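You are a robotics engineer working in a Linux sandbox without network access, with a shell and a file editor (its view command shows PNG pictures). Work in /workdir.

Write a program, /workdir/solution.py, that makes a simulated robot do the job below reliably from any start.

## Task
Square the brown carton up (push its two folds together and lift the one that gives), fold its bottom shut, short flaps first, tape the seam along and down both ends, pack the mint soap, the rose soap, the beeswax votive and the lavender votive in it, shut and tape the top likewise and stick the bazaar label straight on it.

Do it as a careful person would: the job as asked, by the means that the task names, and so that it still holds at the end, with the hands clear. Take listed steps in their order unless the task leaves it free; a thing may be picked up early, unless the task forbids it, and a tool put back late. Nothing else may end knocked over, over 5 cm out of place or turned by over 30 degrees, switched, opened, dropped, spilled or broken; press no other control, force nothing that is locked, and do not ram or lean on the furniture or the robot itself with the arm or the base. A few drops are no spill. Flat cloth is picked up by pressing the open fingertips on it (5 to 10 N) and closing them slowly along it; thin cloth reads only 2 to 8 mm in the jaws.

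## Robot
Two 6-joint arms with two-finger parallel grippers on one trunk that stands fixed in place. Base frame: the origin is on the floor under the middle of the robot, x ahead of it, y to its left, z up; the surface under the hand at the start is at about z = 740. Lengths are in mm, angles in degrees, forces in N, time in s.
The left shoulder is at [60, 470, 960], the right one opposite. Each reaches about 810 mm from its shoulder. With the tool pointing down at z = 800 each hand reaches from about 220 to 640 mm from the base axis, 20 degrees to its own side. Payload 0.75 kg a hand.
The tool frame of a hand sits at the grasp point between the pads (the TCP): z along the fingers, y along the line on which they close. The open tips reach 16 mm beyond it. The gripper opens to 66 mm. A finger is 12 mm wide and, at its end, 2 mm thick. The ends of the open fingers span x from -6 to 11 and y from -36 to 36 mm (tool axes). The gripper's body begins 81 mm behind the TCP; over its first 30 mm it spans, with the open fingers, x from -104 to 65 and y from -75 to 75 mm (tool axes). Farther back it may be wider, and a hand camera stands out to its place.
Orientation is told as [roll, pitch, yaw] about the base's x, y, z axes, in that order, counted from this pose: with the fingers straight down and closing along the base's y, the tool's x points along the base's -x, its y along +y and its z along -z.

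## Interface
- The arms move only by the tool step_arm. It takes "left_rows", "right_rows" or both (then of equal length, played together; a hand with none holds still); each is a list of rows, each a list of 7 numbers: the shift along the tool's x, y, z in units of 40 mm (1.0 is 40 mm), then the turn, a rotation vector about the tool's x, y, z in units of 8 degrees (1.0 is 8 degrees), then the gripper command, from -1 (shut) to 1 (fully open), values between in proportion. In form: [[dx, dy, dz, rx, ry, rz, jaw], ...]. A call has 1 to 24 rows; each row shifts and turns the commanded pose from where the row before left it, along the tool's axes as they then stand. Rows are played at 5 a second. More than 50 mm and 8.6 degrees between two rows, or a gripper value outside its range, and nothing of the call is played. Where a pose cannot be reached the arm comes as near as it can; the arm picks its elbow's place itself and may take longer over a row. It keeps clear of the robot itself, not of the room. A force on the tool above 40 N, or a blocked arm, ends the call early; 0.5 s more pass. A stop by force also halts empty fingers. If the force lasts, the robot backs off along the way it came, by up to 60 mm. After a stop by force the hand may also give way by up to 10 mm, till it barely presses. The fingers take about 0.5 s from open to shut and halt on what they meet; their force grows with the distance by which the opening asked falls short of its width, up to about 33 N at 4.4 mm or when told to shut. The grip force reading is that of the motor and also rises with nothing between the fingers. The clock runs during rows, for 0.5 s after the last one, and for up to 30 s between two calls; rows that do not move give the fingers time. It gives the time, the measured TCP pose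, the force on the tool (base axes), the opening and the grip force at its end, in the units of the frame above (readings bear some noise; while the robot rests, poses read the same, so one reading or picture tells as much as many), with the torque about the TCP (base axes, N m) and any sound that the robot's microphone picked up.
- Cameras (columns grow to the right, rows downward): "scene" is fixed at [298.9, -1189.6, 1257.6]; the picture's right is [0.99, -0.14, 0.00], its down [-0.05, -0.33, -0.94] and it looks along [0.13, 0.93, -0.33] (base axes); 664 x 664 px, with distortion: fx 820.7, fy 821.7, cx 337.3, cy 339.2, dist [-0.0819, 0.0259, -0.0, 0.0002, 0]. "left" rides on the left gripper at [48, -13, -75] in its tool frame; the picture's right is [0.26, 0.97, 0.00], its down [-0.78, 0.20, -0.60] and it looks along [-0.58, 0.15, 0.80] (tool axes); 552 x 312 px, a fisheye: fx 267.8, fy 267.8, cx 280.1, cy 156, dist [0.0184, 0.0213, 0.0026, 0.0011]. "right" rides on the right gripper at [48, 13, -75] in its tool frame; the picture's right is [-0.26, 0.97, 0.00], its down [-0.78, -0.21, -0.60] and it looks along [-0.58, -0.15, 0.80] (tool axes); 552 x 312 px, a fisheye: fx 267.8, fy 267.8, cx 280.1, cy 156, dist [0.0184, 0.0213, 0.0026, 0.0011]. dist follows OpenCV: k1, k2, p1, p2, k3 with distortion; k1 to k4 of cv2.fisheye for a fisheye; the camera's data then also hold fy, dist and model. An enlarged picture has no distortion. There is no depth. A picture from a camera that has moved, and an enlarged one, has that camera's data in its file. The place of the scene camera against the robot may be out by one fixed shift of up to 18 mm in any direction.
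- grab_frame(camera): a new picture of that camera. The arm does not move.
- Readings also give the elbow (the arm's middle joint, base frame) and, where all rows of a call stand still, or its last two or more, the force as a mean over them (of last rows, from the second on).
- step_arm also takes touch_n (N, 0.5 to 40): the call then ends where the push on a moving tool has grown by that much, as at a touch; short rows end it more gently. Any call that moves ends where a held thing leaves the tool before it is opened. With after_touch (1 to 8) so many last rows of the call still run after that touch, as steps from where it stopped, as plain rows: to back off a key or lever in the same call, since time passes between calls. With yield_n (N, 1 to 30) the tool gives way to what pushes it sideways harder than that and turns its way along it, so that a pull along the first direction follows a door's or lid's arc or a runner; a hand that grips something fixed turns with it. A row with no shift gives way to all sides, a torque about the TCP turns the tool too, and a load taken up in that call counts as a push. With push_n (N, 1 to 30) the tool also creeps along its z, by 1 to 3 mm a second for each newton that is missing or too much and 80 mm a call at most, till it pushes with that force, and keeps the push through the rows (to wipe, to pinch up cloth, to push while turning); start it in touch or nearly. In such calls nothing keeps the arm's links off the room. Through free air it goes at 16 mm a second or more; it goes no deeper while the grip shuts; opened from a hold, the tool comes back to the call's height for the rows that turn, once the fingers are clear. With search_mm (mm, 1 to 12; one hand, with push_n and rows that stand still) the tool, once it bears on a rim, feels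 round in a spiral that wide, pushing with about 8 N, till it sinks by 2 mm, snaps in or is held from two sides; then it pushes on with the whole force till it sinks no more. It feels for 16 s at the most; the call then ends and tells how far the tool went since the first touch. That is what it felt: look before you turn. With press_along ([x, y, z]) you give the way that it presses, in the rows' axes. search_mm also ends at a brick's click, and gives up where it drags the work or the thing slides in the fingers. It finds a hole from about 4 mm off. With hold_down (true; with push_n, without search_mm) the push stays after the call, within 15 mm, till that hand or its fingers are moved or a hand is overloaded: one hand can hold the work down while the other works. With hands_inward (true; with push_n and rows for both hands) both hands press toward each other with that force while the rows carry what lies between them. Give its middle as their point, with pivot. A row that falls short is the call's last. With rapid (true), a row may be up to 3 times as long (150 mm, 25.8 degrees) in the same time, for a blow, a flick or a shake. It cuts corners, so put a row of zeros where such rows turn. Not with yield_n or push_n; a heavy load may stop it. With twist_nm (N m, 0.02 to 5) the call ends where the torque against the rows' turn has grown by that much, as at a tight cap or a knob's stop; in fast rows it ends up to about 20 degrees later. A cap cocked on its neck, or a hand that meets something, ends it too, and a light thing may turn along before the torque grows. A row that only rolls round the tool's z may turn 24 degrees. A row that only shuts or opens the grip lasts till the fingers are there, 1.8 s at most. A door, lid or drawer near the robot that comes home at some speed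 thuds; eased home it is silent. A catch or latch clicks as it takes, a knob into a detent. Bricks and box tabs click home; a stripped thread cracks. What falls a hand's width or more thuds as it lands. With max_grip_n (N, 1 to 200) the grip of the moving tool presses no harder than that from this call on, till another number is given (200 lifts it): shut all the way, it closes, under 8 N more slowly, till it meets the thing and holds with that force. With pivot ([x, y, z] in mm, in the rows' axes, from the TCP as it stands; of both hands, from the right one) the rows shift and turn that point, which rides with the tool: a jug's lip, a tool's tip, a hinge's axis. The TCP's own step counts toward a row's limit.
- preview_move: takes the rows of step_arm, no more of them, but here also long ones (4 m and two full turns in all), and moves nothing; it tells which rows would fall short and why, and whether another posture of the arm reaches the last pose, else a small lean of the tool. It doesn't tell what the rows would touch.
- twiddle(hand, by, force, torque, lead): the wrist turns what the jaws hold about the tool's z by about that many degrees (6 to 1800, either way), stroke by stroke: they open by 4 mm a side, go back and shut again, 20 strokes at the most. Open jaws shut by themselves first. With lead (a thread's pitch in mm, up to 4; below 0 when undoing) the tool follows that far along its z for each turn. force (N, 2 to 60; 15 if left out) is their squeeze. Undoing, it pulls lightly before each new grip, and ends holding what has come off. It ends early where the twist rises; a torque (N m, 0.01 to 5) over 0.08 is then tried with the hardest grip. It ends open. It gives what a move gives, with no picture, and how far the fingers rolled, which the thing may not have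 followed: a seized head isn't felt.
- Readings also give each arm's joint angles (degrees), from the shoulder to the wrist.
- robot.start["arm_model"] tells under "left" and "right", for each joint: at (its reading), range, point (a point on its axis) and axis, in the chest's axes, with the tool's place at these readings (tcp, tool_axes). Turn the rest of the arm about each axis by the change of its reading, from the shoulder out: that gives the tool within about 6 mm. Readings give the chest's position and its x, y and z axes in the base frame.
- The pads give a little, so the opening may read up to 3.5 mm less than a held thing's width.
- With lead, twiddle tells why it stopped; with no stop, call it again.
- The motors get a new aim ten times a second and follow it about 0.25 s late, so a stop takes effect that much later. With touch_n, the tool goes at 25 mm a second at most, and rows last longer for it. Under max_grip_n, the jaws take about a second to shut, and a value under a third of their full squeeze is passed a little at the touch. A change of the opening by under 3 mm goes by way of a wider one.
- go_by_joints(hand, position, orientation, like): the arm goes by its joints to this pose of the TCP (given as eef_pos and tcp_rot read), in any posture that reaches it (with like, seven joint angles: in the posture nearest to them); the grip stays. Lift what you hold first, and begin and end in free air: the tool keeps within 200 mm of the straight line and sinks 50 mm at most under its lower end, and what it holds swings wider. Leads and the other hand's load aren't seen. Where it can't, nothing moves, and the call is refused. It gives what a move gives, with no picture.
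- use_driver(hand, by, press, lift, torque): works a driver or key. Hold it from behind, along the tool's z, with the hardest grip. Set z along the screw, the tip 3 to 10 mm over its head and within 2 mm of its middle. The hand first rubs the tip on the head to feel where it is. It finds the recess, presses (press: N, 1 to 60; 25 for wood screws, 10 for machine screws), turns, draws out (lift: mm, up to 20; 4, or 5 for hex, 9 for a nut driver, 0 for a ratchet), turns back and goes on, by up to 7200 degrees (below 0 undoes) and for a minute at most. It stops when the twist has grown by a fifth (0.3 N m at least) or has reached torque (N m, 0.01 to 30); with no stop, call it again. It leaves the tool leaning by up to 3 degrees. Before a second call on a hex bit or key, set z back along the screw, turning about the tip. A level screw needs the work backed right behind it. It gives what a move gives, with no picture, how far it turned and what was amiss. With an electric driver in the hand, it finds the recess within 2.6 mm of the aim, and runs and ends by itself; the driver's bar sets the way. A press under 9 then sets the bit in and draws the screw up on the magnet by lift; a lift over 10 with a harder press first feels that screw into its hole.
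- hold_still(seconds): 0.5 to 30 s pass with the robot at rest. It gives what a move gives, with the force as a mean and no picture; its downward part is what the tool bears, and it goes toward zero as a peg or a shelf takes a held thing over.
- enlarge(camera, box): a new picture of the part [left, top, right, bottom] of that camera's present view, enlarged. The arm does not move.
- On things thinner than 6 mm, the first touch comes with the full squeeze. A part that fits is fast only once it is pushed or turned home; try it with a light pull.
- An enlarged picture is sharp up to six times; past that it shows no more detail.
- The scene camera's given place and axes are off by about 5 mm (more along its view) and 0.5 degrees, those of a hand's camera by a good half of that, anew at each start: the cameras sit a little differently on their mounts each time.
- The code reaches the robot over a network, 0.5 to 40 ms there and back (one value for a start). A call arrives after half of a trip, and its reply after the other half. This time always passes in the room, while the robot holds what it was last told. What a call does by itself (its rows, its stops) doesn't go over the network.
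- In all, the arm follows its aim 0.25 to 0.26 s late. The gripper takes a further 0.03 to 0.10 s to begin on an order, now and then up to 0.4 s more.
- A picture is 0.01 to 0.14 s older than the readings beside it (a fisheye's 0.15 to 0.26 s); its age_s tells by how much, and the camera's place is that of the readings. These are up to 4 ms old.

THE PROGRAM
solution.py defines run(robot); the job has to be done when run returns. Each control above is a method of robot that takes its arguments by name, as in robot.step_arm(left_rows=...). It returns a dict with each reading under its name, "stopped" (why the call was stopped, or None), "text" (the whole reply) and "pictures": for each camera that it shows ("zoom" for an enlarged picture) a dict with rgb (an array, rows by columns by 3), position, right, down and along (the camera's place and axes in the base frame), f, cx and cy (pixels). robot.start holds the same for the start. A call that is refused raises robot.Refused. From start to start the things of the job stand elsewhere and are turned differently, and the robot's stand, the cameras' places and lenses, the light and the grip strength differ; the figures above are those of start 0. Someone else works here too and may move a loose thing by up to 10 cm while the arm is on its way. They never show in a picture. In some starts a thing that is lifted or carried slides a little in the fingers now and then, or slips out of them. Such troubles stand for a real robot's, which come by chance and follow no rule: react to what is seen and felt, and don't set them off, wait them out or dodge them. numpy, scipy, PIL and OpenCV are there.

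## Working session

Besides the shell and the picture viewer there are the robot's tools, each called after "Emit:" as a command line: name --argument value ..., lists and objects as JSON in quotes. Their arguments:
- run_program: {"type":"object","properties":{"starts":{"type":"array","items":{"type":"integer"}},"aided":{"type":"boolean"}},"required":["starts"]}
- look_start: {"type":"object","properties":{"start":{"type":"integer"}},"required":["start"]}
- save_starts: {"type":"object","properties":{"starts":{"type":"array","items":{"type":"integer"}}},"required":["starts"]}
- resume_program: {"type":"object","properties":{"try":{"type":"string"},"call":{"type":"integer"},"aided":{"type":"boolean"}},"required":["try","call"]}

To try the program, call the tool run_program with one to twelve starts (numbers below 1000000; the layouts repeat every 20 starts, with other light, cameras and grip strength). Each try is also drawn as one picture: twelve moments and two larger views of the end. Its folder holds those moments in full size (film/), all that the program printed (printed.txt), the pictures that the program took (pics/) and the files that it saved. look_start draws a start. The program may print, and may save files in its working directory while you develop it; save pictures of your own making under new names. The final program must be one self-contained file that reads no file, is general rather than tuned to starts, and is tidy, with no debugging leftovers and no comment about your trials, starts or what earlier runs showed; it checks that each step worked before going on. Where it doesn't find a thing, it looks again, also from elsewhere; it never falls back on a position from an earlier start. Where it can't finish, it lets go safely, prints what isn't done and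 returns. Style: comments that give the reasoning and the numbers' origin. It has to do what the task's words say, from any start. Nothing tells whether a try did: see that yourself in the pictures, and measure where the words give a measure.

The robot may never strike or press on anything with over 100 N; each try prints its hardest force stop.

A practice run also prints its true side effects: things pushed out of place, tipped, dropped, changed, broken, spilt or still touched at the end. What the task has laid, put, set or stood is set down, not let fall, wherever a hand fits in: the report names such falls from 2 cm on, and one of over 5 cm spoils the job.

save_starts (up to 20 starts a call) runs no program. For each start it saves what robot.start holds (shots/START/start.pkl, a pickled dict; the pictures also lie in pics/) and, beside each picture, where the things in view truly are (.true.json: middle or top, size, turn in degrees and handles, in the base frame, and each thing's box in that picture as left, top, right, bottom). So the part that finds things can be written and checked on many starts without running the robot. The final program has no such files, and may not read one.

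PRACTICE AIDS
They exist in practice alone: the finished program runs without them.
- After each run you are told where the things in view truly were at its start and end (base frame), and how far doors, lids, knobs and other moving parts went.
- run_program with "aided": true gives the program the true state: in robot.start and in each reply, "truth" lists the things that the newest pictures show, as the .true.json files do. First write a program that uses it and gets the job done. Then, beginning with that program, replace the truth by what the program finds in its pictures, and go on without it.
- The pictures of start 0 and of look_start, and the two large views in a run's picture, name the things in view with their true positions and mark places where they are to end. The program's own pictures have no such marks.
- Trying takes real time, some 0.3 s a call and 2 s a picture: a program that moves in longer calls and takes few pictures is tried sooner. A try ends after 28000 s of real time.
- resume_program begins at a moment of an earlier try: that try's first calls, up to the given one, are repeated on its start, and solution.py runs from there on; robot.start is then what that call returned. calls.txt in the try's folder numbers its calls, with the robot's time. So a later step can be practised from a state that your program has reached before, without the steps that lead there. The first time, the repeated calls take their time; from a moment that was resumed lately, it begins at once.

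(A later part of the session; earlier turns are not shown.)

Emit:
run_program --starts '[0,2,5,7,9,12,14,18]' --aided true

```text
start 0: the program ran to its end; ended at 506 s after 251 calls; force stops 0; side effects: none; picture: runs/084_start0/film.png
truly, at the start (base frame, mm): mint soap middle [352.0, 87.0, 753.0], turned 80.0 degrees; brown carton inside top [429.0, -99.0, 818.0], turned -97.0 degrees; rose soap middle [454.0, 107.0, 753.0], turned 168.0 degrees; beeswax votive middle [385.0, 200.0, 758.0], turned 64.0 degrees; lavender votive middle [567.0, 69.0, 758.0], turned 111.0 degrees; bazaar label middle [561.0, 187.0, 815.0], turned -75.0 degrees; brown carton back bottom flap middle [366.0, -242.0, 751.0], turned to 0.0 degrees (shut 90.0, open 0.0); brown carton front bottom flap middle [385.0, -93.0, 742.0], turned to 0.0 degrees (shut 90.0, open 0.0); brown carton left bottom flap middle [393.0, -59.0, 748.0], turned to 0.0 degrees (shut 90.0, open 0.0); brown carton right bottom flap middle [365.0, -277.0, 744.0], turned to -0.0 degrees (shut 90.0, open 0.0); brown carton back wall middle [454.0, -253.0, 751.0], turned to 178.0 degrees (shut 90.0, open 0.0); brown carton left wall middle [477.0, -70.0, 748.0], turned to 2.0 degrees (shut 90.0, open 0.0); brown carton right wall middle [449.0, -288.0, 744.0], turned to 2.0 degrees (shut 90.0, open 0.0); label feeder middle [586.0, 194.0, 777.0], turned -75.0 degrees; brown carton back top flap middle [542.0, -265.0, 751.0], turned to 0.0 degrees (shut 90.0, open 0.0); brown carton left top flap middle [562.0, -81.0, 748.0], turned to 0.0 degrees (shut 90.0, open 0.0)
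truly, at the end (base frame, mm): brown carton middle [371.0, -294.0, 866.0], turned -40.0 degrees; mint soap middle [352.0, 87.0, 753.0], turned 80.0 degrees; rose soap middle [453.0, 113.0, 753.0], turned 169.0 degrees; beeswax votive middle [385.0, 200.0, 758.0], turned 64.0 degrees; lavender votive middle [567.0, 69.0, 758.0], turned 111.0 degrees; bazaar label middle [561.0, 187.0, 815.0], turned -75.0 degrees; brown carton front bottom flap middle [370.0, -295.0, 955.0], turned to -1.4 degrees (shut 90.0, open 0.0); brown carton right bottom flap middle [480.0, -284.0, 910.0], turned to 94.4 degrees (shut 90.0, open 0.0); brown carton left bottom flap middle [365.0, -191.0, 912.0], turned to 92.3 degrees (shut 90.0, open 0.0); brown carton right wall middle [508.0, -309.0, 866.0], turned to 87.4 degrees (shut 90.0, open 0.0); brown carton front top flap middle [371.0, -294.0, 778.0], turned to 0.4 degrees (shut 90.0, open 0.0); brown carton back bottom flap middle [474.0, -180.0, 955.0], turned to -0.1 degrees (shut 90.0, open 0.0); brown carton left wall middle [337.0, -165.0, 866.0], turned to 87.4 degrees (shut 90.0, open 0.0); brown carton right top flap middle [508.0, -309.0, 782.0], turned to -0.0 degrees (shut 90.0, open 0.0); red tape gun middle [516.0, -468.0, 769.0], turned 22.0 degrees; brown carton back wall middle [474.0, -181.0, 866.0], turned to 92.6 degrees (shut 90.0, open 0.0)
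truly, parts that move: brown carton back bottom flap turns from 90 (shut) to 0 (open) degrees: 0 at the start, -2.9 to 0 on the way, -0.1 at the end; brown carton front bottom flap turns from 90 (shut) to 0 (open) degrees: 0 at the start, -1.5 to 7 on the way, -1.4 at the end; brown carton left bottom flap turns from 90 (shut) to 0 (open) degrees: 0 at the start, 0 to 172 on the way, 92.3 at the end; brown carton right bottom flap turns from 90 (shut) to 0 (open) degrees: -0 at the start, -0 to 172 on the way, 94.4 at the end; brown carton back wall turns from 90 (shut) to 0 (open) degrees: 178 at the start, 53.8 to 178 on the way, 92.6 at the end; brown carton left wall turns from 90 (shut) to 0 (open) degrees: 2 at the start, 2 to 126.2 on the way, 87.4 at the end; brown carton right wall turns from 90 (shut) to 0 (open) degrees: 2 at the start, 2 to 126.2 on the way, 87.4 at the end; brown carton back top flap turns from 90 (shut) to 0 (open) degrees: 0 at the start, 0 to 1.3 on the way, 1.2 at the end

start 2: the program ran to its end; ended at 586 s after 295 calls; force stops 1, the hardest at 40 N; side effects: none; picture: runs/084_start2/film.png
truly, at the start (base frame, mm): mint soap middle [350.0, 62.0, 753.0], turned 69.0 degrees; brown carton inside top [445.0, -126.0, 818.0], turned -109.0 degrees; rose soap middle [384.0, 198.0, 753.0], turned 153.0 degrees; beeswax votive middle [492.0, 93.0, 758.0], turned -67.0 degrees; lavender votive middle [605.0, 75.0, 758.0], turned 20.0 degrees; bazaar label middle [592.0, 201.0, 815.0], turned -86.0 degrees; brown carton front bottom flap middle [403.0, -112.0, 742.0], turned to 0.0 degrees (shut 90.0, open 0.0); brown carton left bottom flap middle [418.0, -80.0, 748.0], turned to 0.0 degrees (shut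 90.0, open 0.0); brown carton back bottom flap middle [355.0, -254.0, 751.0], turned to 0.0 degrees (shut 90.0, open 0.0); brown carton left wall middle [498.0, -107.0, 748.0], turned to 2.0 degrees (shut 90.0, open 0.0); brown carton right bottom flap middle [347.0, -288.0, 744.0], turned to -0.0 degrees (shut 90.0, open 0.0); brown carton back wall middle [439.0, -282.0, 751.0], turned to 178.0 degrees (shut 90.0, open 0.0); brown carton right wall middle [428.0, -316.0, 744.0], turned to 2.0 degrees (shut 90.0, open 0.0); brown carton left top flap middle [579.0, -134.0, 748.0], turned to 0.0 degrees (shut 90.0, open 0.0); brown carton front top flap middle [571.0, -169.0, 742.0], turned to 0.0 degrees (shut 90.0, open 0.0); brown carton back top flap middle [523.0, -311.0, 751.0], turned to 0.0 degrees (shut 90.0, open 0.0)
truly, at the end (base frame, mm): brown carton middle [378.0, -297.0, 866.0], turned -44.0 degrees; mint soap middle [350.0, 62.0, 753.0], turned 69.0 degrees; rose soap middle [384.0, 198.0, 753.0], turned 153.0 degrees; beeswax votive middle [463.0, 132.0, 758.0], turned -53.0 degrees; lavender votive middle [605.0, 75.0, 758.0], turned 20.0 degrees; bazaar label middle [592.0, 201.0, 815.0], turned -86.0 degrees; brown carton front bottom flap middle [377.0, -298.0, 955.0], turned to -1.4 degrees (shut 90.0, open 0.0); brown carton right bottom flap middle [488.0, -293.0, 911.0], turned to 93.4 degrees (shut 90.0, open 0.0); brown carton left bottom flap middle [379.0, -194.0, 913.0], turned to 89.7 degrees (shut 90.0, open 0.0); brown carton right wall middle [514.0, -321.0, 866.0], turned to 87.4 degrees (shut 90.0, open 0.0); brown carton front top flap middle [378.0, -297.0, 778.0], turned to 0.9 degrees (shut 90.0, open 0.0); brown carton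 back bottom flap middle [489.0, -190.0, 955.0], turned to -1.4 degrees (shut 90.0, open 0.0); brown carton left wall middle [352.0, -166.0, 866.0], turned to 87.4 degrees (shut 90.0, open 0.0); brown carton right top flap middle [514.0, -321.0, 782.0], turned to -0.0 degrees (shut 90.0, open 0.0); brown carton back wall middle [488.0, -190.0, 866.0], turned to 92.6 degrees (shut 90.0, open 0.0); brown carton left top flap middle [353.0, -167.0, 782.0], turned to 1.2 degrees (shut 90.0, open 0.0)
truly, parts that move: brown carton front bottom flap turns from 90 (shut) to 0 (open) degrees: 0 at the start, -1.5 to 5 on the way, -1.4 at the end; brown carton left bottom flap turns from 90 (shut) to 0 (open) degrees: 0 at the start, 0 to 167.2 on the way, 89.7 at the end; brown carton back bottom flap turns from 90 (shut) to 0 (open) degrees: 0 at the start, -2.3 to 0 on the way, -1.4 at the end; brown carton left wall turns from 90 (shut) to 0 (open) degrees: 2 at the start, 2 to 130.7 on the way, 87.4 at the end; brown carton right bottom flap turns from 90 (shut) to 0 (open) degrees: -0 at the start, -0 to 167.8 on the way, 93.4 at the end; brown carton back wall turns from 90 (shut) to 0 (open) degrees: 178 at the start, 49.3 to 178 on the way, 92.6 at the end; brown carton right wall turns from 90 (shut) to 0 (open) degrees: 2 at the start, 2 to 130.7 on the way, 87.4 at the end; brown carton left top flap turns from 90 (shut) to 0 (open) degrees: 0 at the start, 0 to 2 on the way, 1.2 at the end

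start 5: the program ran to its end; ended at 620 s after 329 calls; force stops 0; side effects: none; picture: runs/084_start5/film.png
truly, at the start (base frame, mm): brown carton middle [430.0, -169.0, 742.0], turned -91.0 degrees; mint soap middle [305.0, 54.0, 753.0], turned 81.0 degrees; brown carton inside top [386.0, -168.0, 818.0], turned -91.0 degrees; rose soap middle [446.0, 185.0, 753.0], turned 91.0 degrees; beeswax votive middle [422.0, 37.0, 758.0], turned -78.0 degrees; lavender votive middle [557.0, -18.0, 758.0], turned 31.0 degrees; bazaar label middle [574.0, 112.0, 815.0], turned -99.0 degrees; brown carton left bottom flap middle [346.0, -132.0, 748.0], turned to 0.0 degrees (shut 90.0, open 0.0); brown carton front bottom flap middle [341.0, -167.0, 742.0], turned to 0.0 degrees (shut 90.0, open 0.0); brown carton left wall middle [431.0, -134.0, 748.0], turned to 2.0 degrees (shut 90.0, open 0.0); brown carton back bottom flap middle [338.0, -317.0, 751.0], turned to 0.0 degrees (shut 90.0, open 0.0); brown carton left top flap middle [516.0, -136.0, 748.0], turned to 0.0 degrees (shut 90.0, open 0.0); brown carton back wall middle [426.0, -319.0, 751.0], turned to 178.0 degrees (shut 90.0, open 0.0); brown carton front top flap middle [519.0, -172.0, 742.0], turned to 0.0 degrees (shut 90.0, open 0.0); label feeder middle [599.0, 108.0, 777.0], turned -99.0 degrees; brown carton right bottom flap middle [341.0, -352.0, 744.0], turned to -0.0 degrees (shut 90.0, open 0.0)
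truly, at the end (base frame, mm): brown carton middle [344.0, -249.0, 866.0], turned -46.0 degrees; mint soap middle [305.0, 54.0, 753.0], turned 81.0 degrees; brown carton inside top [398.0, -195.0, 911.0], turned -46.0 degrees; rose soap middle [446.0, 185.0, 753.0], turned 91.0 degrees; beeswax votive middle [331.0, 163.0, 758.0], turned -96.0 degrees; lavender votive middle [561.0, 11.0, 758.0], turned 33.0 degrees; bazaar label middle [574.0, 112.0, 815.0], turned -99.0 degrees; brown carton front bottom flap middle [343.0, -250.0, 955.0], turned to -1.4 degrees (shut 90.0, open 0.0); brown carton left bottom flap middle [348.0, -146.0, 912.0], turned to 91.6 degrees (shut 90.0, open 0.0); brown carton back bottom flap middle [458.0, -146.0, 955.0], turned to 0.2 degrees (shut 90.0, open 0.0); brown carton right bottom flap middle [453.0, -249.0, 915.0], turned to 87.3 degrees (shut 90.0, open 0.0); brown carton left wall middle [322.0, -118.0, 866.0], turned to 87.4 degrees (shut 90.0, open 0.0); brown carton right wall middle [479.0, -278.0, 866.0], turned to 87.4 degrees (shut 90.0, open 0.0); brown carton back wall middle [458.0, -146.0, 866.0], turned to 92.6 degrees (shut 90.0, open 0.0); brown carton front top flap middle [344.0, -249.0, 778.0], turned to 0.8 degrees (shut 90.0, open 0.0); brown carton left top flap middle [323.0, -118.0, 782.0], turned to 1.1 degrees (shut 90.0, open 0.0)
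truly, parts that move: brown carton left bottom flap turns from 90 (shut) to 0 (open) degrees: 0 at the start, 0 to 168.8 on the way, 91.6 at the end; brown carton front bottom flap turns from 90 (shut) to 0 (open) degrees: 0 at the start, -1.5 to 6.1 on the way, -1.4 at the end; brown carton left wall turns from 90 (shut) to 0 (open) degrees: 2 at the start, 2 to 128.6 on the way, 87.4 at the end; brown carton back bottom flap turns from 90 (shut) to 0 (open) degrees: 0 at the start, -2.5 to 0.2 on the way, 0.2 at the end; brown carton left top flap turns from 90 (shut) to 0 (open) degrees: 0 at the start, 0 to 1.3 on the way, 1.1 at the end; brown carton back wall turns from 90 (shut) to 0 (open) degrees: 178 at the start, 51.4 to 178 on the way, 92.6 at the end; brown carton front top flap turns from 90 (shut) to 0 (open) degrees: 0 at the start, 0 to 1.3 on the way, 0.8 at the end; brown carton right bottom flap turns from 90 (shut) to 0 (open) degrees: -0 at the start, -0.1 to 166.5 on the way, 87.3 at the end

start 7: the program ran to its end; ended at 1174 s after 589 calls; force stops 3, the hardest at 40 N; side effects: none; picture: runs/084_start7/film.png
truly, at the start (base frame, mm): brown carton middle [423.0, -139.0, 742.0], turned -78.0 degrees; mint soap middle [397.0, 140.0, 753.0], turned -68.0 degrees; brown carton inside top [379.0, -148.0, 818.0], turned -78.0 degrees; rose soap middle [605.0, 219.0, 753.0], turned 108.0 degrees; beeswax votive middle [394.0, 236.0, 758.0], turned -138.0 degrees; lavender votive middle [431.0, 33.0, 758.0], turned -157.0 degrees; bazaar label middle [535.0, 99.0, 815.0], turned -101.0 degrees; brown carton left bottom flap middle [333.0, -122.0, 748.0], turned to 0.0 degrees (shut 90.0, open 0.0); brown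 carton front bottom flap middle [336.0, -157.0, 742.0], turned to 0.0 degrees (shut 90.0, open 0.0); brown carton left wall middle [416.0, -105.0, 748.0], turned to 2.0 degrees (shut 90.0, open 0.0); brown carton back bottom flap middle [367.0, -304.0, 751.0], turned to 0.0 degrees (shut 90.0, open 0.0); brown carton back wall middle [454.0, -286.0, 751.0], turned to 178.0 degrees (shut 90.0, open 0.0); brown carton left top flap middle [499.0, -87.0, 748.0], turned to 0.0 degrees (shut 90.0, open 0.0); brown carton front top flap middle [510.0, -121.0, 742.0], turned to 0.0 degrees (shut 90.0, open 0.0); brown carton back top flap middle [541.0, -267.0, 751.0], turned to 0.0 degrees (shut 90.0, open 0.0); label feeder middle [560.0, 94.0, 777.0], turned -101.0 degrees
truly, at the end (base frame, mm): brown carton middle [462.0, -144.0, 792.0], turned -49.0 degrees; mint soap middle [397.0, 140.0, 753.0], turned -68.0 degrees; rose soap middle [512.0, 245.0, 753.0], turned -14.0 degrees; beeswax votive middle [394.0, 236.0, 758.0], turned -138.0 degrees; lavender votive middle [431.0, 36.0, 758.0], turned -157.0 degrees; bazaar label middle [535.0, 99.0, 815.0], turned -101.0 degrees; red tape gun middle [541.0, -479.0, 769.0], turned 2.0 degrees; brown carton right top flap middle [479.0, -282.0, 877.0], turned to 0.0 degrees (shut 90.0, open 0.0); brown carton right wall middle [479.0, -282.0, 792.0], turned to 87.4 degrees (shut 90.0, open 0.0); brown carton back top flap middle [349.0, -250.0, 881.0], turned to -1.4 degrees (shut 90.0, open 0.0); brown carton right bottom flap middle [453.0, -254.0, 746.0], turned to 89.8 degrees (shut 90.0, open 0.0); brown carton back wall middle [350.0, -250.0, 792.0], turned to 92.6 degrees (shut 90.0, open 0.0); brown carton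 front top flap middle [474.0, -134.0, 878.0], turned to -23.6 degrees (shut 90.0, open 0.0); brown carton back bottom flap middle [379.0, -225.0, 742.0], turned to 90.0 degrees (shut 90.0, open 0.0); brown carton front bottom flap middle [433.0, -169.0, 742.0], turned to 90.1 degrees (shut 90.0, open 0.0); brown carton left top flap middle [333.0, -113.0, 877.0], turned to 0.7 degrees (shut 90.0, open 0.0)
truly, parts that move: brown carton left bottom flap turns from 90 (shut) to 0 (open) degrees: 0 at the start, 0 to 168.2 on the way, 89.8 at the end; brown carton front bottom flap turns from 90 (shut) to 0 (open) degrees: 0 at the start, -1.5 to 90.3 on the way, 90.1 at the end; brown carton left wall turns from 90 (shut) to 0 (open) degrees: 2 at the start, 2 to 126.4 on the way, 87.4 at the end; brown carton back bottom flap turns from 90 (shut) to 0 (open) degrees: 0 at the start, -3 to 90.4 on the way, 90 at the end; brown carton back wall turns from 90 (shut) to 0 (open) degrees: 178 at the start, 53.6 to 178 on the way, 92.6 at the end; brown carton left top flap turns from 90 (shut) to 0 (open) degrees: 0 at the start, 0 to 1.3 on the way, 0.7 at the end; brown carton front top flap turns from 90 (shut) to 0 (open) degrees: 0 at the start, -23.6 to 1.5 on the way, -23.6 at the end; brown carton back top flap turns from 90 (shut) to 0 (open) degrees: 0 at the start, -1.4 to 3.3 on the way, -1.4 at the end

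start 9: the program ran to its end; ended at 1290 s after 650 calls; force stops 3, the hardest at 40 N; side effects: none; picture: runs/084_start9/film.png
truly, at the start (base frame, mm): brown carton middle [346.0, -242.0, 742.0], turned -87.0 degrees; mint soap middle [367.0, 30.0, 753.0], turned -105.0 degrees; brown carton inside top [302.0, -244.0, 818.0], turned -87.0 degrees; rose soap middle [467.0, 64.0, 753.0], turned 93.0 degrees; beeswax votive middle [345.0, 120.0, 758.0], turned -22.0 degrees; lavender votive middle [355.0, -53.0, 758.0], turned 12.0 degrees; bazaar label middle [586.0, -47.0, 815.0], turned -85.0 degrees; brown carton left wall middle [345.0, -207.0, 748.0], turned to 2.0 degrees (shut 90.0, open 0.0); brown carton left bottom flap middle [260.0, -211.0, 748.0], turned to 0.0 degrees (shut 90.0, open 0.0); brown carton left top flap middle [430.0, -203.0, 748.0], turned to 0.0 degrees (shut 90.0, open 0.0); brown carton front bottom flap middle [258.0, -246.0, 742.0], turned to 0.0 degrees (shut 90.0, open 0.0); brown carton front top flap middle [435.0, -238.0, 742.0], turned to 0.0 degrees (shut 90.0, open 0.0); brown carton back wall middle [353.0, -392.0, 751.0], turned to 178.0 degrees (shut 90.0, open 0.0); brown carton back bottom flap middle [264.0, -396.0, 751.0], turned to 0.0 degrees (shut 90.0, open 0.0); brown carton back top flap middle [442.0, -388.0, 751.0], turned to 0.0 degrees (shut 90.0, open 0.0); label feeder middle [612.0, -44.0, 777.0], turned -85.0 degrees
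truly, at the end (base frame, mm): brown carton middle [438.0, -158.0, 792.0], turned -47.0 degrees; mint soap middle [369.0, 34.0, 753.0], turned -101.0 degrees; rose soap middle [467.0, 64.0, 753.0], turned 93.0 degrees; beeswax votive middle [345.0, 120.0, 758.0], turned -22.0 degrees; lavender votive middle [291.0, 57.0, 758.0], turned -64.0 degrees; bazaar label middle [586.0, -47.0, 815.0], turned -85.0 degrees; red tape gun middle [459.0, -605.0, 769.0], turned 25.0 degrees; brown carton right top flap middle [460.0, -295.0, 877.0], turned to -0.0 degrees (shut 90.0, open 0.0); brown carton right wall middle [460.0, -295.0, 792.0], turned to 87.4 degrees (shut 90.0, open 0.0); brown carton back top flap middle [329.0, -267.0, 881.0], turned to -0.4 degrees (shut 90.0, open 0.0); brown carton back wall middle [330.0, -267.0, 792.0], turned to 92.6 degrees (shut 90.0, open 0.0); brown carton right bottom flap middle [433.0, -268.0, 746.0], turned to 89.8 degrees (shut 90.0, open 0.0); brown carton back bottom flap middle [358.0, -241.0, 742.0], turned to 90.1 degrees (shut 90.0, open 0.0); brown carton left top flap middle [308.0, -130.0, 877.0], turned to 0.0 degrees (shut 90.0, open 0.0); brown carton front top flap middle [449.0, -148.0, 878.0], turned to -22.3 degrees (shut 90.0, open 0.0)
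truly, parts that move: brown carton left wall turns from 90 (shut) to 0 (open) degrees: 2 at the start, 2 to 124.6 on the way, 87.4 at the end; brown carton left bottom flap turns from 90 (shut) to 0 (open) degrees: 0 at the start, 0 to 167.4 on the way, 89.8 at the end; brown carton left top flap turns from 90 (shut) to 0 (open) degrees: 0 at the start, 0 to 0 on the way, 0 at the end; brown carton front bottom flap turns from 90 (shut) to 0 (open) degrees: 0 at the start, -1.5 to 90.3 on the way, 90.1 at the end; brown carton front top flap turns from 90 (shut) to 0 (open) degrees: 0 at the start, -22.3 to 14.2 on the way, -22.3 at the end; brown carton back wall turns from 90 (shut) to 0 (open) degrees: 178 at the start, 55.4 to 178 on the way, 92.6 at the end; brown carton back bottom flap turns from 90 (shut) to 0 (open) degrees: 0 at the start, -5.9 to 90.4 on the way, 90.1 at the end; brown carton back top flap turns from 90 (shut) to 0 (open) degrees: 0 at the start, -0.9 to 5.2 on the way, -0.4 at the end

start 12: the program ran to its end; ended at 1080 s after 532 calls; force stops 2, the hardest at 40 N; side effects: none; picture: runs/084_start12/film.png
truly, at the start (base frame, mm): brown carton middle [460.0, -100.0, 742.0], turned -90.0 degrees; mint soap middle [523.0, 79.0, 753.0], turned 117.0 degrees; brown carton inside top [415.0, -100.0, 818.0], turned -90.0 degrees; rose soap middle [494.0, 236.0, 753.0], turned -41.0 degrees; beeswax votive middle [345.0, 150.0, 758.0], turned 126.0 degrees; lavender votive middle [619.0, 51.0, 758.0], turned 103.0 degrees; bazaar label middle [625.0, 170.0, 815.0], turned -90.0 degrees; brown carton left bottom flap middle [375.0, -65.0, 748.0], turned to 0.0 degrees (shut 90.0, open 0.0); brown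 carton front bottom flap middle [371.0, -100.0, 742.0], turned to 0.0 degrees (shut 90.0, open 0.0); brown carton left wall middle [460.0, -65.0, 748.0], turned to 2.0 degrees (shut 90.0, open 0.0); brown carton back bottom flap middle [371.0, -250.0, 751.0], turned to 0.0 degrees (shut 90.0, open 0.0); brown carton back wall middle [460.0, -250.0, 751.0], turned to 178.0 degrees (shut 90.0, open 0.0); brown carton left top flap middle [545.0, -65.0, 748.0], turned to 0.0 degrees (shut 90.0, open 0.0); brown carton front top flap middle [549.0, -100.0, 742.0], turned to 0.0 degrees (shut 90.0, open 0.0); brown carton back top flap middle [549.0, -250.0, 751.0], turned to 0.0 degrees (shut 90.0, open 0.0); label feeder middle [651.0, 170.0, 777.0], turned -90.0 degrees
truly, at the end (base frame, mm): brown carton middle [463.0, -147.0, 792.0], turned -47.0 degrees; mint soap middle [527.0, 89.0, 753.0], turned 113.0 degrees; rose soap middle [494.0, 236.0, 753.0], turned -41.0 degrees; beeswax votive middle [345.0, 150.0, 758.0], turned 126.0 degrees; lavender votive middle [377.0, 86.0, 758.0], turned 93.0 degrees; bazaar label middle [625.0, 170.0, 815.0], turned -90.0 degrees; red tape gun middle [517.0, -502.0, 769.0], turned 10.0 degrees; brown carton right top flap middle [486.0, -283.0, 877.0], turned to 0.0 degrees (shut 90.0, open 0.0); brown carton right wall middle [486.0, -283.0, 792.0], turned to 87.4 degrees (shut 90.0, open 0.0); brown carton back top flap middle [356.0, -256.0, 881.0], turned to 0.7 degrees (shut 90.0, open 0.0); brown carton back wall middle [355.0, -256.0, 792.0], turned to 92.6 degrees (shut 90.0, open 0.0); brown carton right bottom flap middle [458.0, -256.0, 746.0], turned to 89.9 degrees (shut 90.0, open 0.0); brown carton back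 bottom flap middle [383.0, -230.0, 742.0], turned to 90.0 degrees (shut 90.0, open 0.0); brown carton front top flap middle [474.0, -137.0, 879.0], turned to -21.5 degrees (shut 90.0, open 0.0); brown carton front bottom flap middle [435.0, -173.0, 742.0], turned to 90.1 degrees (shut 90.0, open 0.0); brown carton left top flap middle [333.0, -120.0, 877.0], turned to -0.0 degrees (shut 90.0, open 0.0)
truly, parts that move: brown carton left bottom flap turns from 90 (shut) to 0 (open) degrees: 0 at the start, 0 to 170.7 on the way, 89.8 at the end; brown carton front bottom flap turns from 90 (shut) to 0 (open) degrees: 0 at the start, -1.5 to 90.4 on the way, 90.1 at the end; brown carton left wall turns from 90 (shut) to 0 (open) degrees: 2 at the start, 2 to 126.1 on the way, 87.4 at the end; brown carton back bottom flap turns from 90 (shut) to 0 (open) degrees: 0 at the start, -2.6 to 90.4 on the way, 90 at the end; brown carton back wall turns from 90 (shut) to 0 (open) degrees: 178 at the start, 53.9 to 178 on the way, 92.6 at the end; brown carton left top flap turns from 90 (shut) to 0 (open) degrees: 0 at the start, 0 to 0 on the way, -0 at the end; brown carton front top flap turns from 90 (shut) to 0 (open) degrees: 0 at the start, -21.5 to 1.7 on the way, -21.5 at the end; brown carton back top flap turns from 90 (shut) to 0 (open) degrees: 0 at the start, -0.7 to 3.3 on the way, 0.7 at the end

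start 14: the program ran to its end; ended at 622 s after 298 calls; force stops 0; side effects: none; picture: runs/084_start14/film.png
truly, at the start (base frame, mm): brown carton middle [486.0, -129.0, 742.0], turned -82.0 degrees; mint soap middle [468.0, 55.0, 753.0], turned 26.0 degrees; brown carton inside top [442.0, -135.0, 818.0], turned -82.0 degrees; rose soap middle [546.0, 148.0, 753.0], turned 175.0 degrees; beeswax votive middle [348.0, 116.0, 758.0], turned 92.0 degrees; lavender votive middle [439.0, 173.0, 758.0], turned 180.0 degrees; bazaar label middle [642.0, 61.0, 815.0], turned -65.0 degrees; brown carton front bottom flap middle [398.0, -141.0, 742.0], turned to 0.0 degrees (shut 90.0, open 0.0); brown carton left bottom flap middle [397.0, -106.0, 748.0], turned to 0.0 degrees (shut 90.0, open 0.0); brown carton back bottom flap middle [420.0, -290.0, 751.0], turned to 0.0 degrees (shut 90.0, open 0.0); brown carton left wall middle [481.0, -94.0, 748.0], turned to 2.0 degrees (shut 90.0, open 0.0); brown carton right bottom flap middle [429.0, -324.0, 744.0], turned to -0.0 degrees (shut 90.0, open 0.0); brown carton back wall middle [508.0, -277.0, 751.0], turned to 178.0 degrees (shut 90.0, open 0.0); brown carton right wall middle [513.0, -312.0, 744.0], turned to 2.0 degrees (shut 90.0, open 0.0); brown carton left top flap middle [565.0, -82.0, 748.0], turned to 0.0 degrees (shut 90.0, open 0.0); brown carton front top flap middle [574.0, -116.0, 742.0], turned to 0.0 degrees (shut 90.0, open 0.0)
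truly, at the end (base frame, mm): brown carton middle [375.0, -278.0, 866.0], turned -46.0 degrees; mint soap middle [539.0, -618.0, 753.0], turned -14.0 degrees; rose soap middle [546.0, 148.0, 753.0], turned 175.0 degrees; beeswax votive middle [348.0, 116.0, 758.0], turned 92.0 degrees; lavender votive middle [439.0, 177.0, 758.0], turned 179.0 degrees; bazaar label middle [642.0, 61.0, 815.0], turned -65.0 degrees; brown carton front bottom flap middle [375.0, -279.0, 955.0], turned to -1.1 degrees (shut 90.0, open 0.0); brown carton right bottom flap middle [485.0, -279.0, 909.0], turned to 96.0 degrees (shut 90.0, open 0.0); brown carton right wall middle [511.0, -307.0, 866.0], turned to 87.4 degrees (shut 90.0, open 0.0); brown carton left bottom flap middle [380.0, -175.0, 910.0], turned to 95.4 degrees (shut 90.0, open 0.0); brown carton front top flap middle [375.0, -278.0, 778.0], turned to 0.1 degrees (shut 90.0, open 0.0); brown carton back bottom flap middle [490.0, -175.0, 955.0], turned to -1.3 degrees (shut 90.0, open 0.0); red tape gun middle [484.0, -491.0, 769.0], turned 17.0 degrees; brown carton left wall middle [355.0, -147.0, 866.0], turned to 87.4 degrees (shut 90.0, open 0.0); brown carton right top flap middle [511.0, -307.0, 782.0], turned to -0.1 degrees (shut 90.0, open 0.0); brown carton back wall middle [490.0, -176.0, 866.0], turned to 92.6 degrees (shut 90.0, open 0.0)
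truly, parts that move: brown carton front bottom flap turns from 90 (shut) to 0 (open) degrees: 0 at the start, -1.5 to 1.3 on the way, -1.1 at the end; brown carton left bottom flap turns from 90 (shut) to 0 (open) degrees: 0 at the start, 0 to 172 on the way, 95.4 at the end; brown carton back bottom flap turns from 90 (shut) to 0 (open) degrees: 0 at the start, -2.2 to 0 on the way, -1.3 at the end; brown carton left wall turns from 90 (shut) to 0 (open) degrees: 2 at the start, 2 to 128.8 on the way, 87.4 at the end; brown carton right bottom flap turns from 90 (shut) to 0 (open) degrees: -0 at the start, -0 to 172 on the way, 96 at the end; brown carton back wall turns from 90 (shut) to 0 (open) degrees: 178 at the start, 51.2 to 178 on the way, 92.6 at the end; brown carton right wall turns from 90 (shut) to 0 (open) degrees: 2 at the start, 2 to 128.8 on the way, 87.4 at the end; brown carton left top flap turns from 90 (shut) to 0 (open) degrees: 0 at the start, 0 to 1.2 on the way, 1.1 at the end

start 18: the program ran to its end; ended at 595 s after 312 calls; force stops 0; side effects: none; picture: runs/084_start18/film.png
truly, at the start (base frame, mm): brown carton middle [393.0, -150.0, 742.0], turned -86.0 degrees; mint soap middle [375.0, 32.0, 753.0], turned 33.0 degrees; brown carton inside top [348.0, -153.0, 818.0], turned -86.0 degrees; rose soap middle [478.0, 136.0, 753.0], turned -128.0 degrees; beeswax votive middle [554.0, 19.0, 758.0], turned -124.0 degrees; lavender votive middle [617.0, -90.0, 758.0], turned 57.0 degrees; bazaar label middle [586.0, 134.0, 815.0], turned -86.0 degrees; brown carton left wall middle [390.0, -115.0, 748.0], turned to 2.0 degrees (shut 90.0, open 0.0); brown carton left bottom flap middle [306.0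, -121.0, 748.0], turned to 0.0 degrees (shut 90.0, open 0.0); brown carton front bottom flap middle [304.0, -156.0, 742.0], turned to 0.0 degrees (shut 90.0, open 0.0); brown carton left top flap middle [475.0, -109.0, 748.0], turned to 0.0 degrees (shut 90.0, open 0.0); brown carton front top flap middle [481.0, -144.0, 742.0], turned to 0.0 degrees (shut 90.0, open 0.0); brown carton back wall middle [403.0, -300.0, 751.0], turned to 178.0 degrees (shut 90.0, open 0.0); brown carton back bottom flap middle [315.0, -306.0, 751.0], turned to 0.0 degrees (shut 90.0, open 0.0); brown carton back top flap middle [492.0, -293.0, 751.0], turned to 0.0 degrees (shut 90.0, open 0.0); brown carton right wall middle [406.0, -335.0, 744.0], turned to 2.0 degrees (shut 90.0, open 0.0)
truly, at the end (base frame, mm): brown carton middle [365.0, -299.0, 866.0], turned -42.0 degrees; mint soap middle [460.0, -684.0, 753.0], turned -17.0 degrees; rose soap middle [350.0, 151.0, 753.0], turned 165.0 degrees; beeswax votive middle [339.0, -705.0, 758.0], turned -92.0 degrees; lavender votive middle [583.0, -666.0, 758.0], turned 46.0 degrees; bazaar label middle [586.0, 134.0, 815.0], turned -86.0 degrees; brown carton front bottom flap middle [365.0, -299.0, 955.0], turned to -1.4 degrees (shut 90.0, open 0.0); brown carton right bottom flap middle [475.0, -292.0, 912.0], turned to 92.5 degrees (shut 90.0, open 0.0); brown carton left bottom flap middle [364.0, -196.0, 914.0], turned to 89.1 degrees (shut 90.0, open 0.0); brown carton right wall middle [502.0, -319.0, 866.0], turned to 87.4 degrees (shut 90.0, open 0.0); brown carton front top flap middle [366.0, -298.0, 778.0], turned to 0.5 degrees (shut 90.0, open 0.0); brown carton back bottom flap middle [474.0, -188.0, 955.0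], turned to -1.4 degrees (shut 90.0, open 0.0); brown carton left wall middle [336.0, -169.0, 866.0], turned to 87.4 degrees (shut 90.0, open 0.0); brown carton right top flap middle [502.0, -319.0, 782.0], turned to -0.0 degrees (shut 90.0, open 0.0); brown carton back wall middle [473.0, -189.0, 866.0], turned to 92.6 degrees (shut 90.0, open 0.0); brown carton left top flap middle [337.0, -169.0, 782.0], turned to 1.2 degrees (shut 90.0, open 0.0)
truly, parts that move: brown carton left wall turns from 90 (shut) to 0 (open) degrees: 2 at the start, 2 to 129.1 on the way, 87.4 at the end; brown carton left bottom flap turns from 90 (shut) to 0 (open) degrees: 0 at the start, 0 to 169.4 on the way, 89.1 at the end; brown carton front bottom flap turns from 90 (shut) to 0 (open) degrees: 0 at the start, -1.5 to 5.3 on the way, -1.4 at the end; brown carton left top flap turns from 90 (shut) to 0 (open) degrees: 0 at the start, 0 to 1.4 on the way, 1.2 at the end; brown carton front top flap turns from 90 (shut) to 0 (open) degrees: 0 at the start, 0 to 1.4 on the way, 0.5 at the end; brown carton back wall turns from 90 (shut) to 0 (open) degrees: 178 at the start, 50.9 to 178 on the way, 92.6 at the end; brown carton back bottom flap turns from 90 (shut) to 0 (open) degrees: 0 at the start, -6.2 to 0 on the way, -1.4 at the end; brown carton back top flap turns from 90 (shut) to 0 (open) degrees: 0 at the start, 0 to 1.2 on the way, 0.9 at the end
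```

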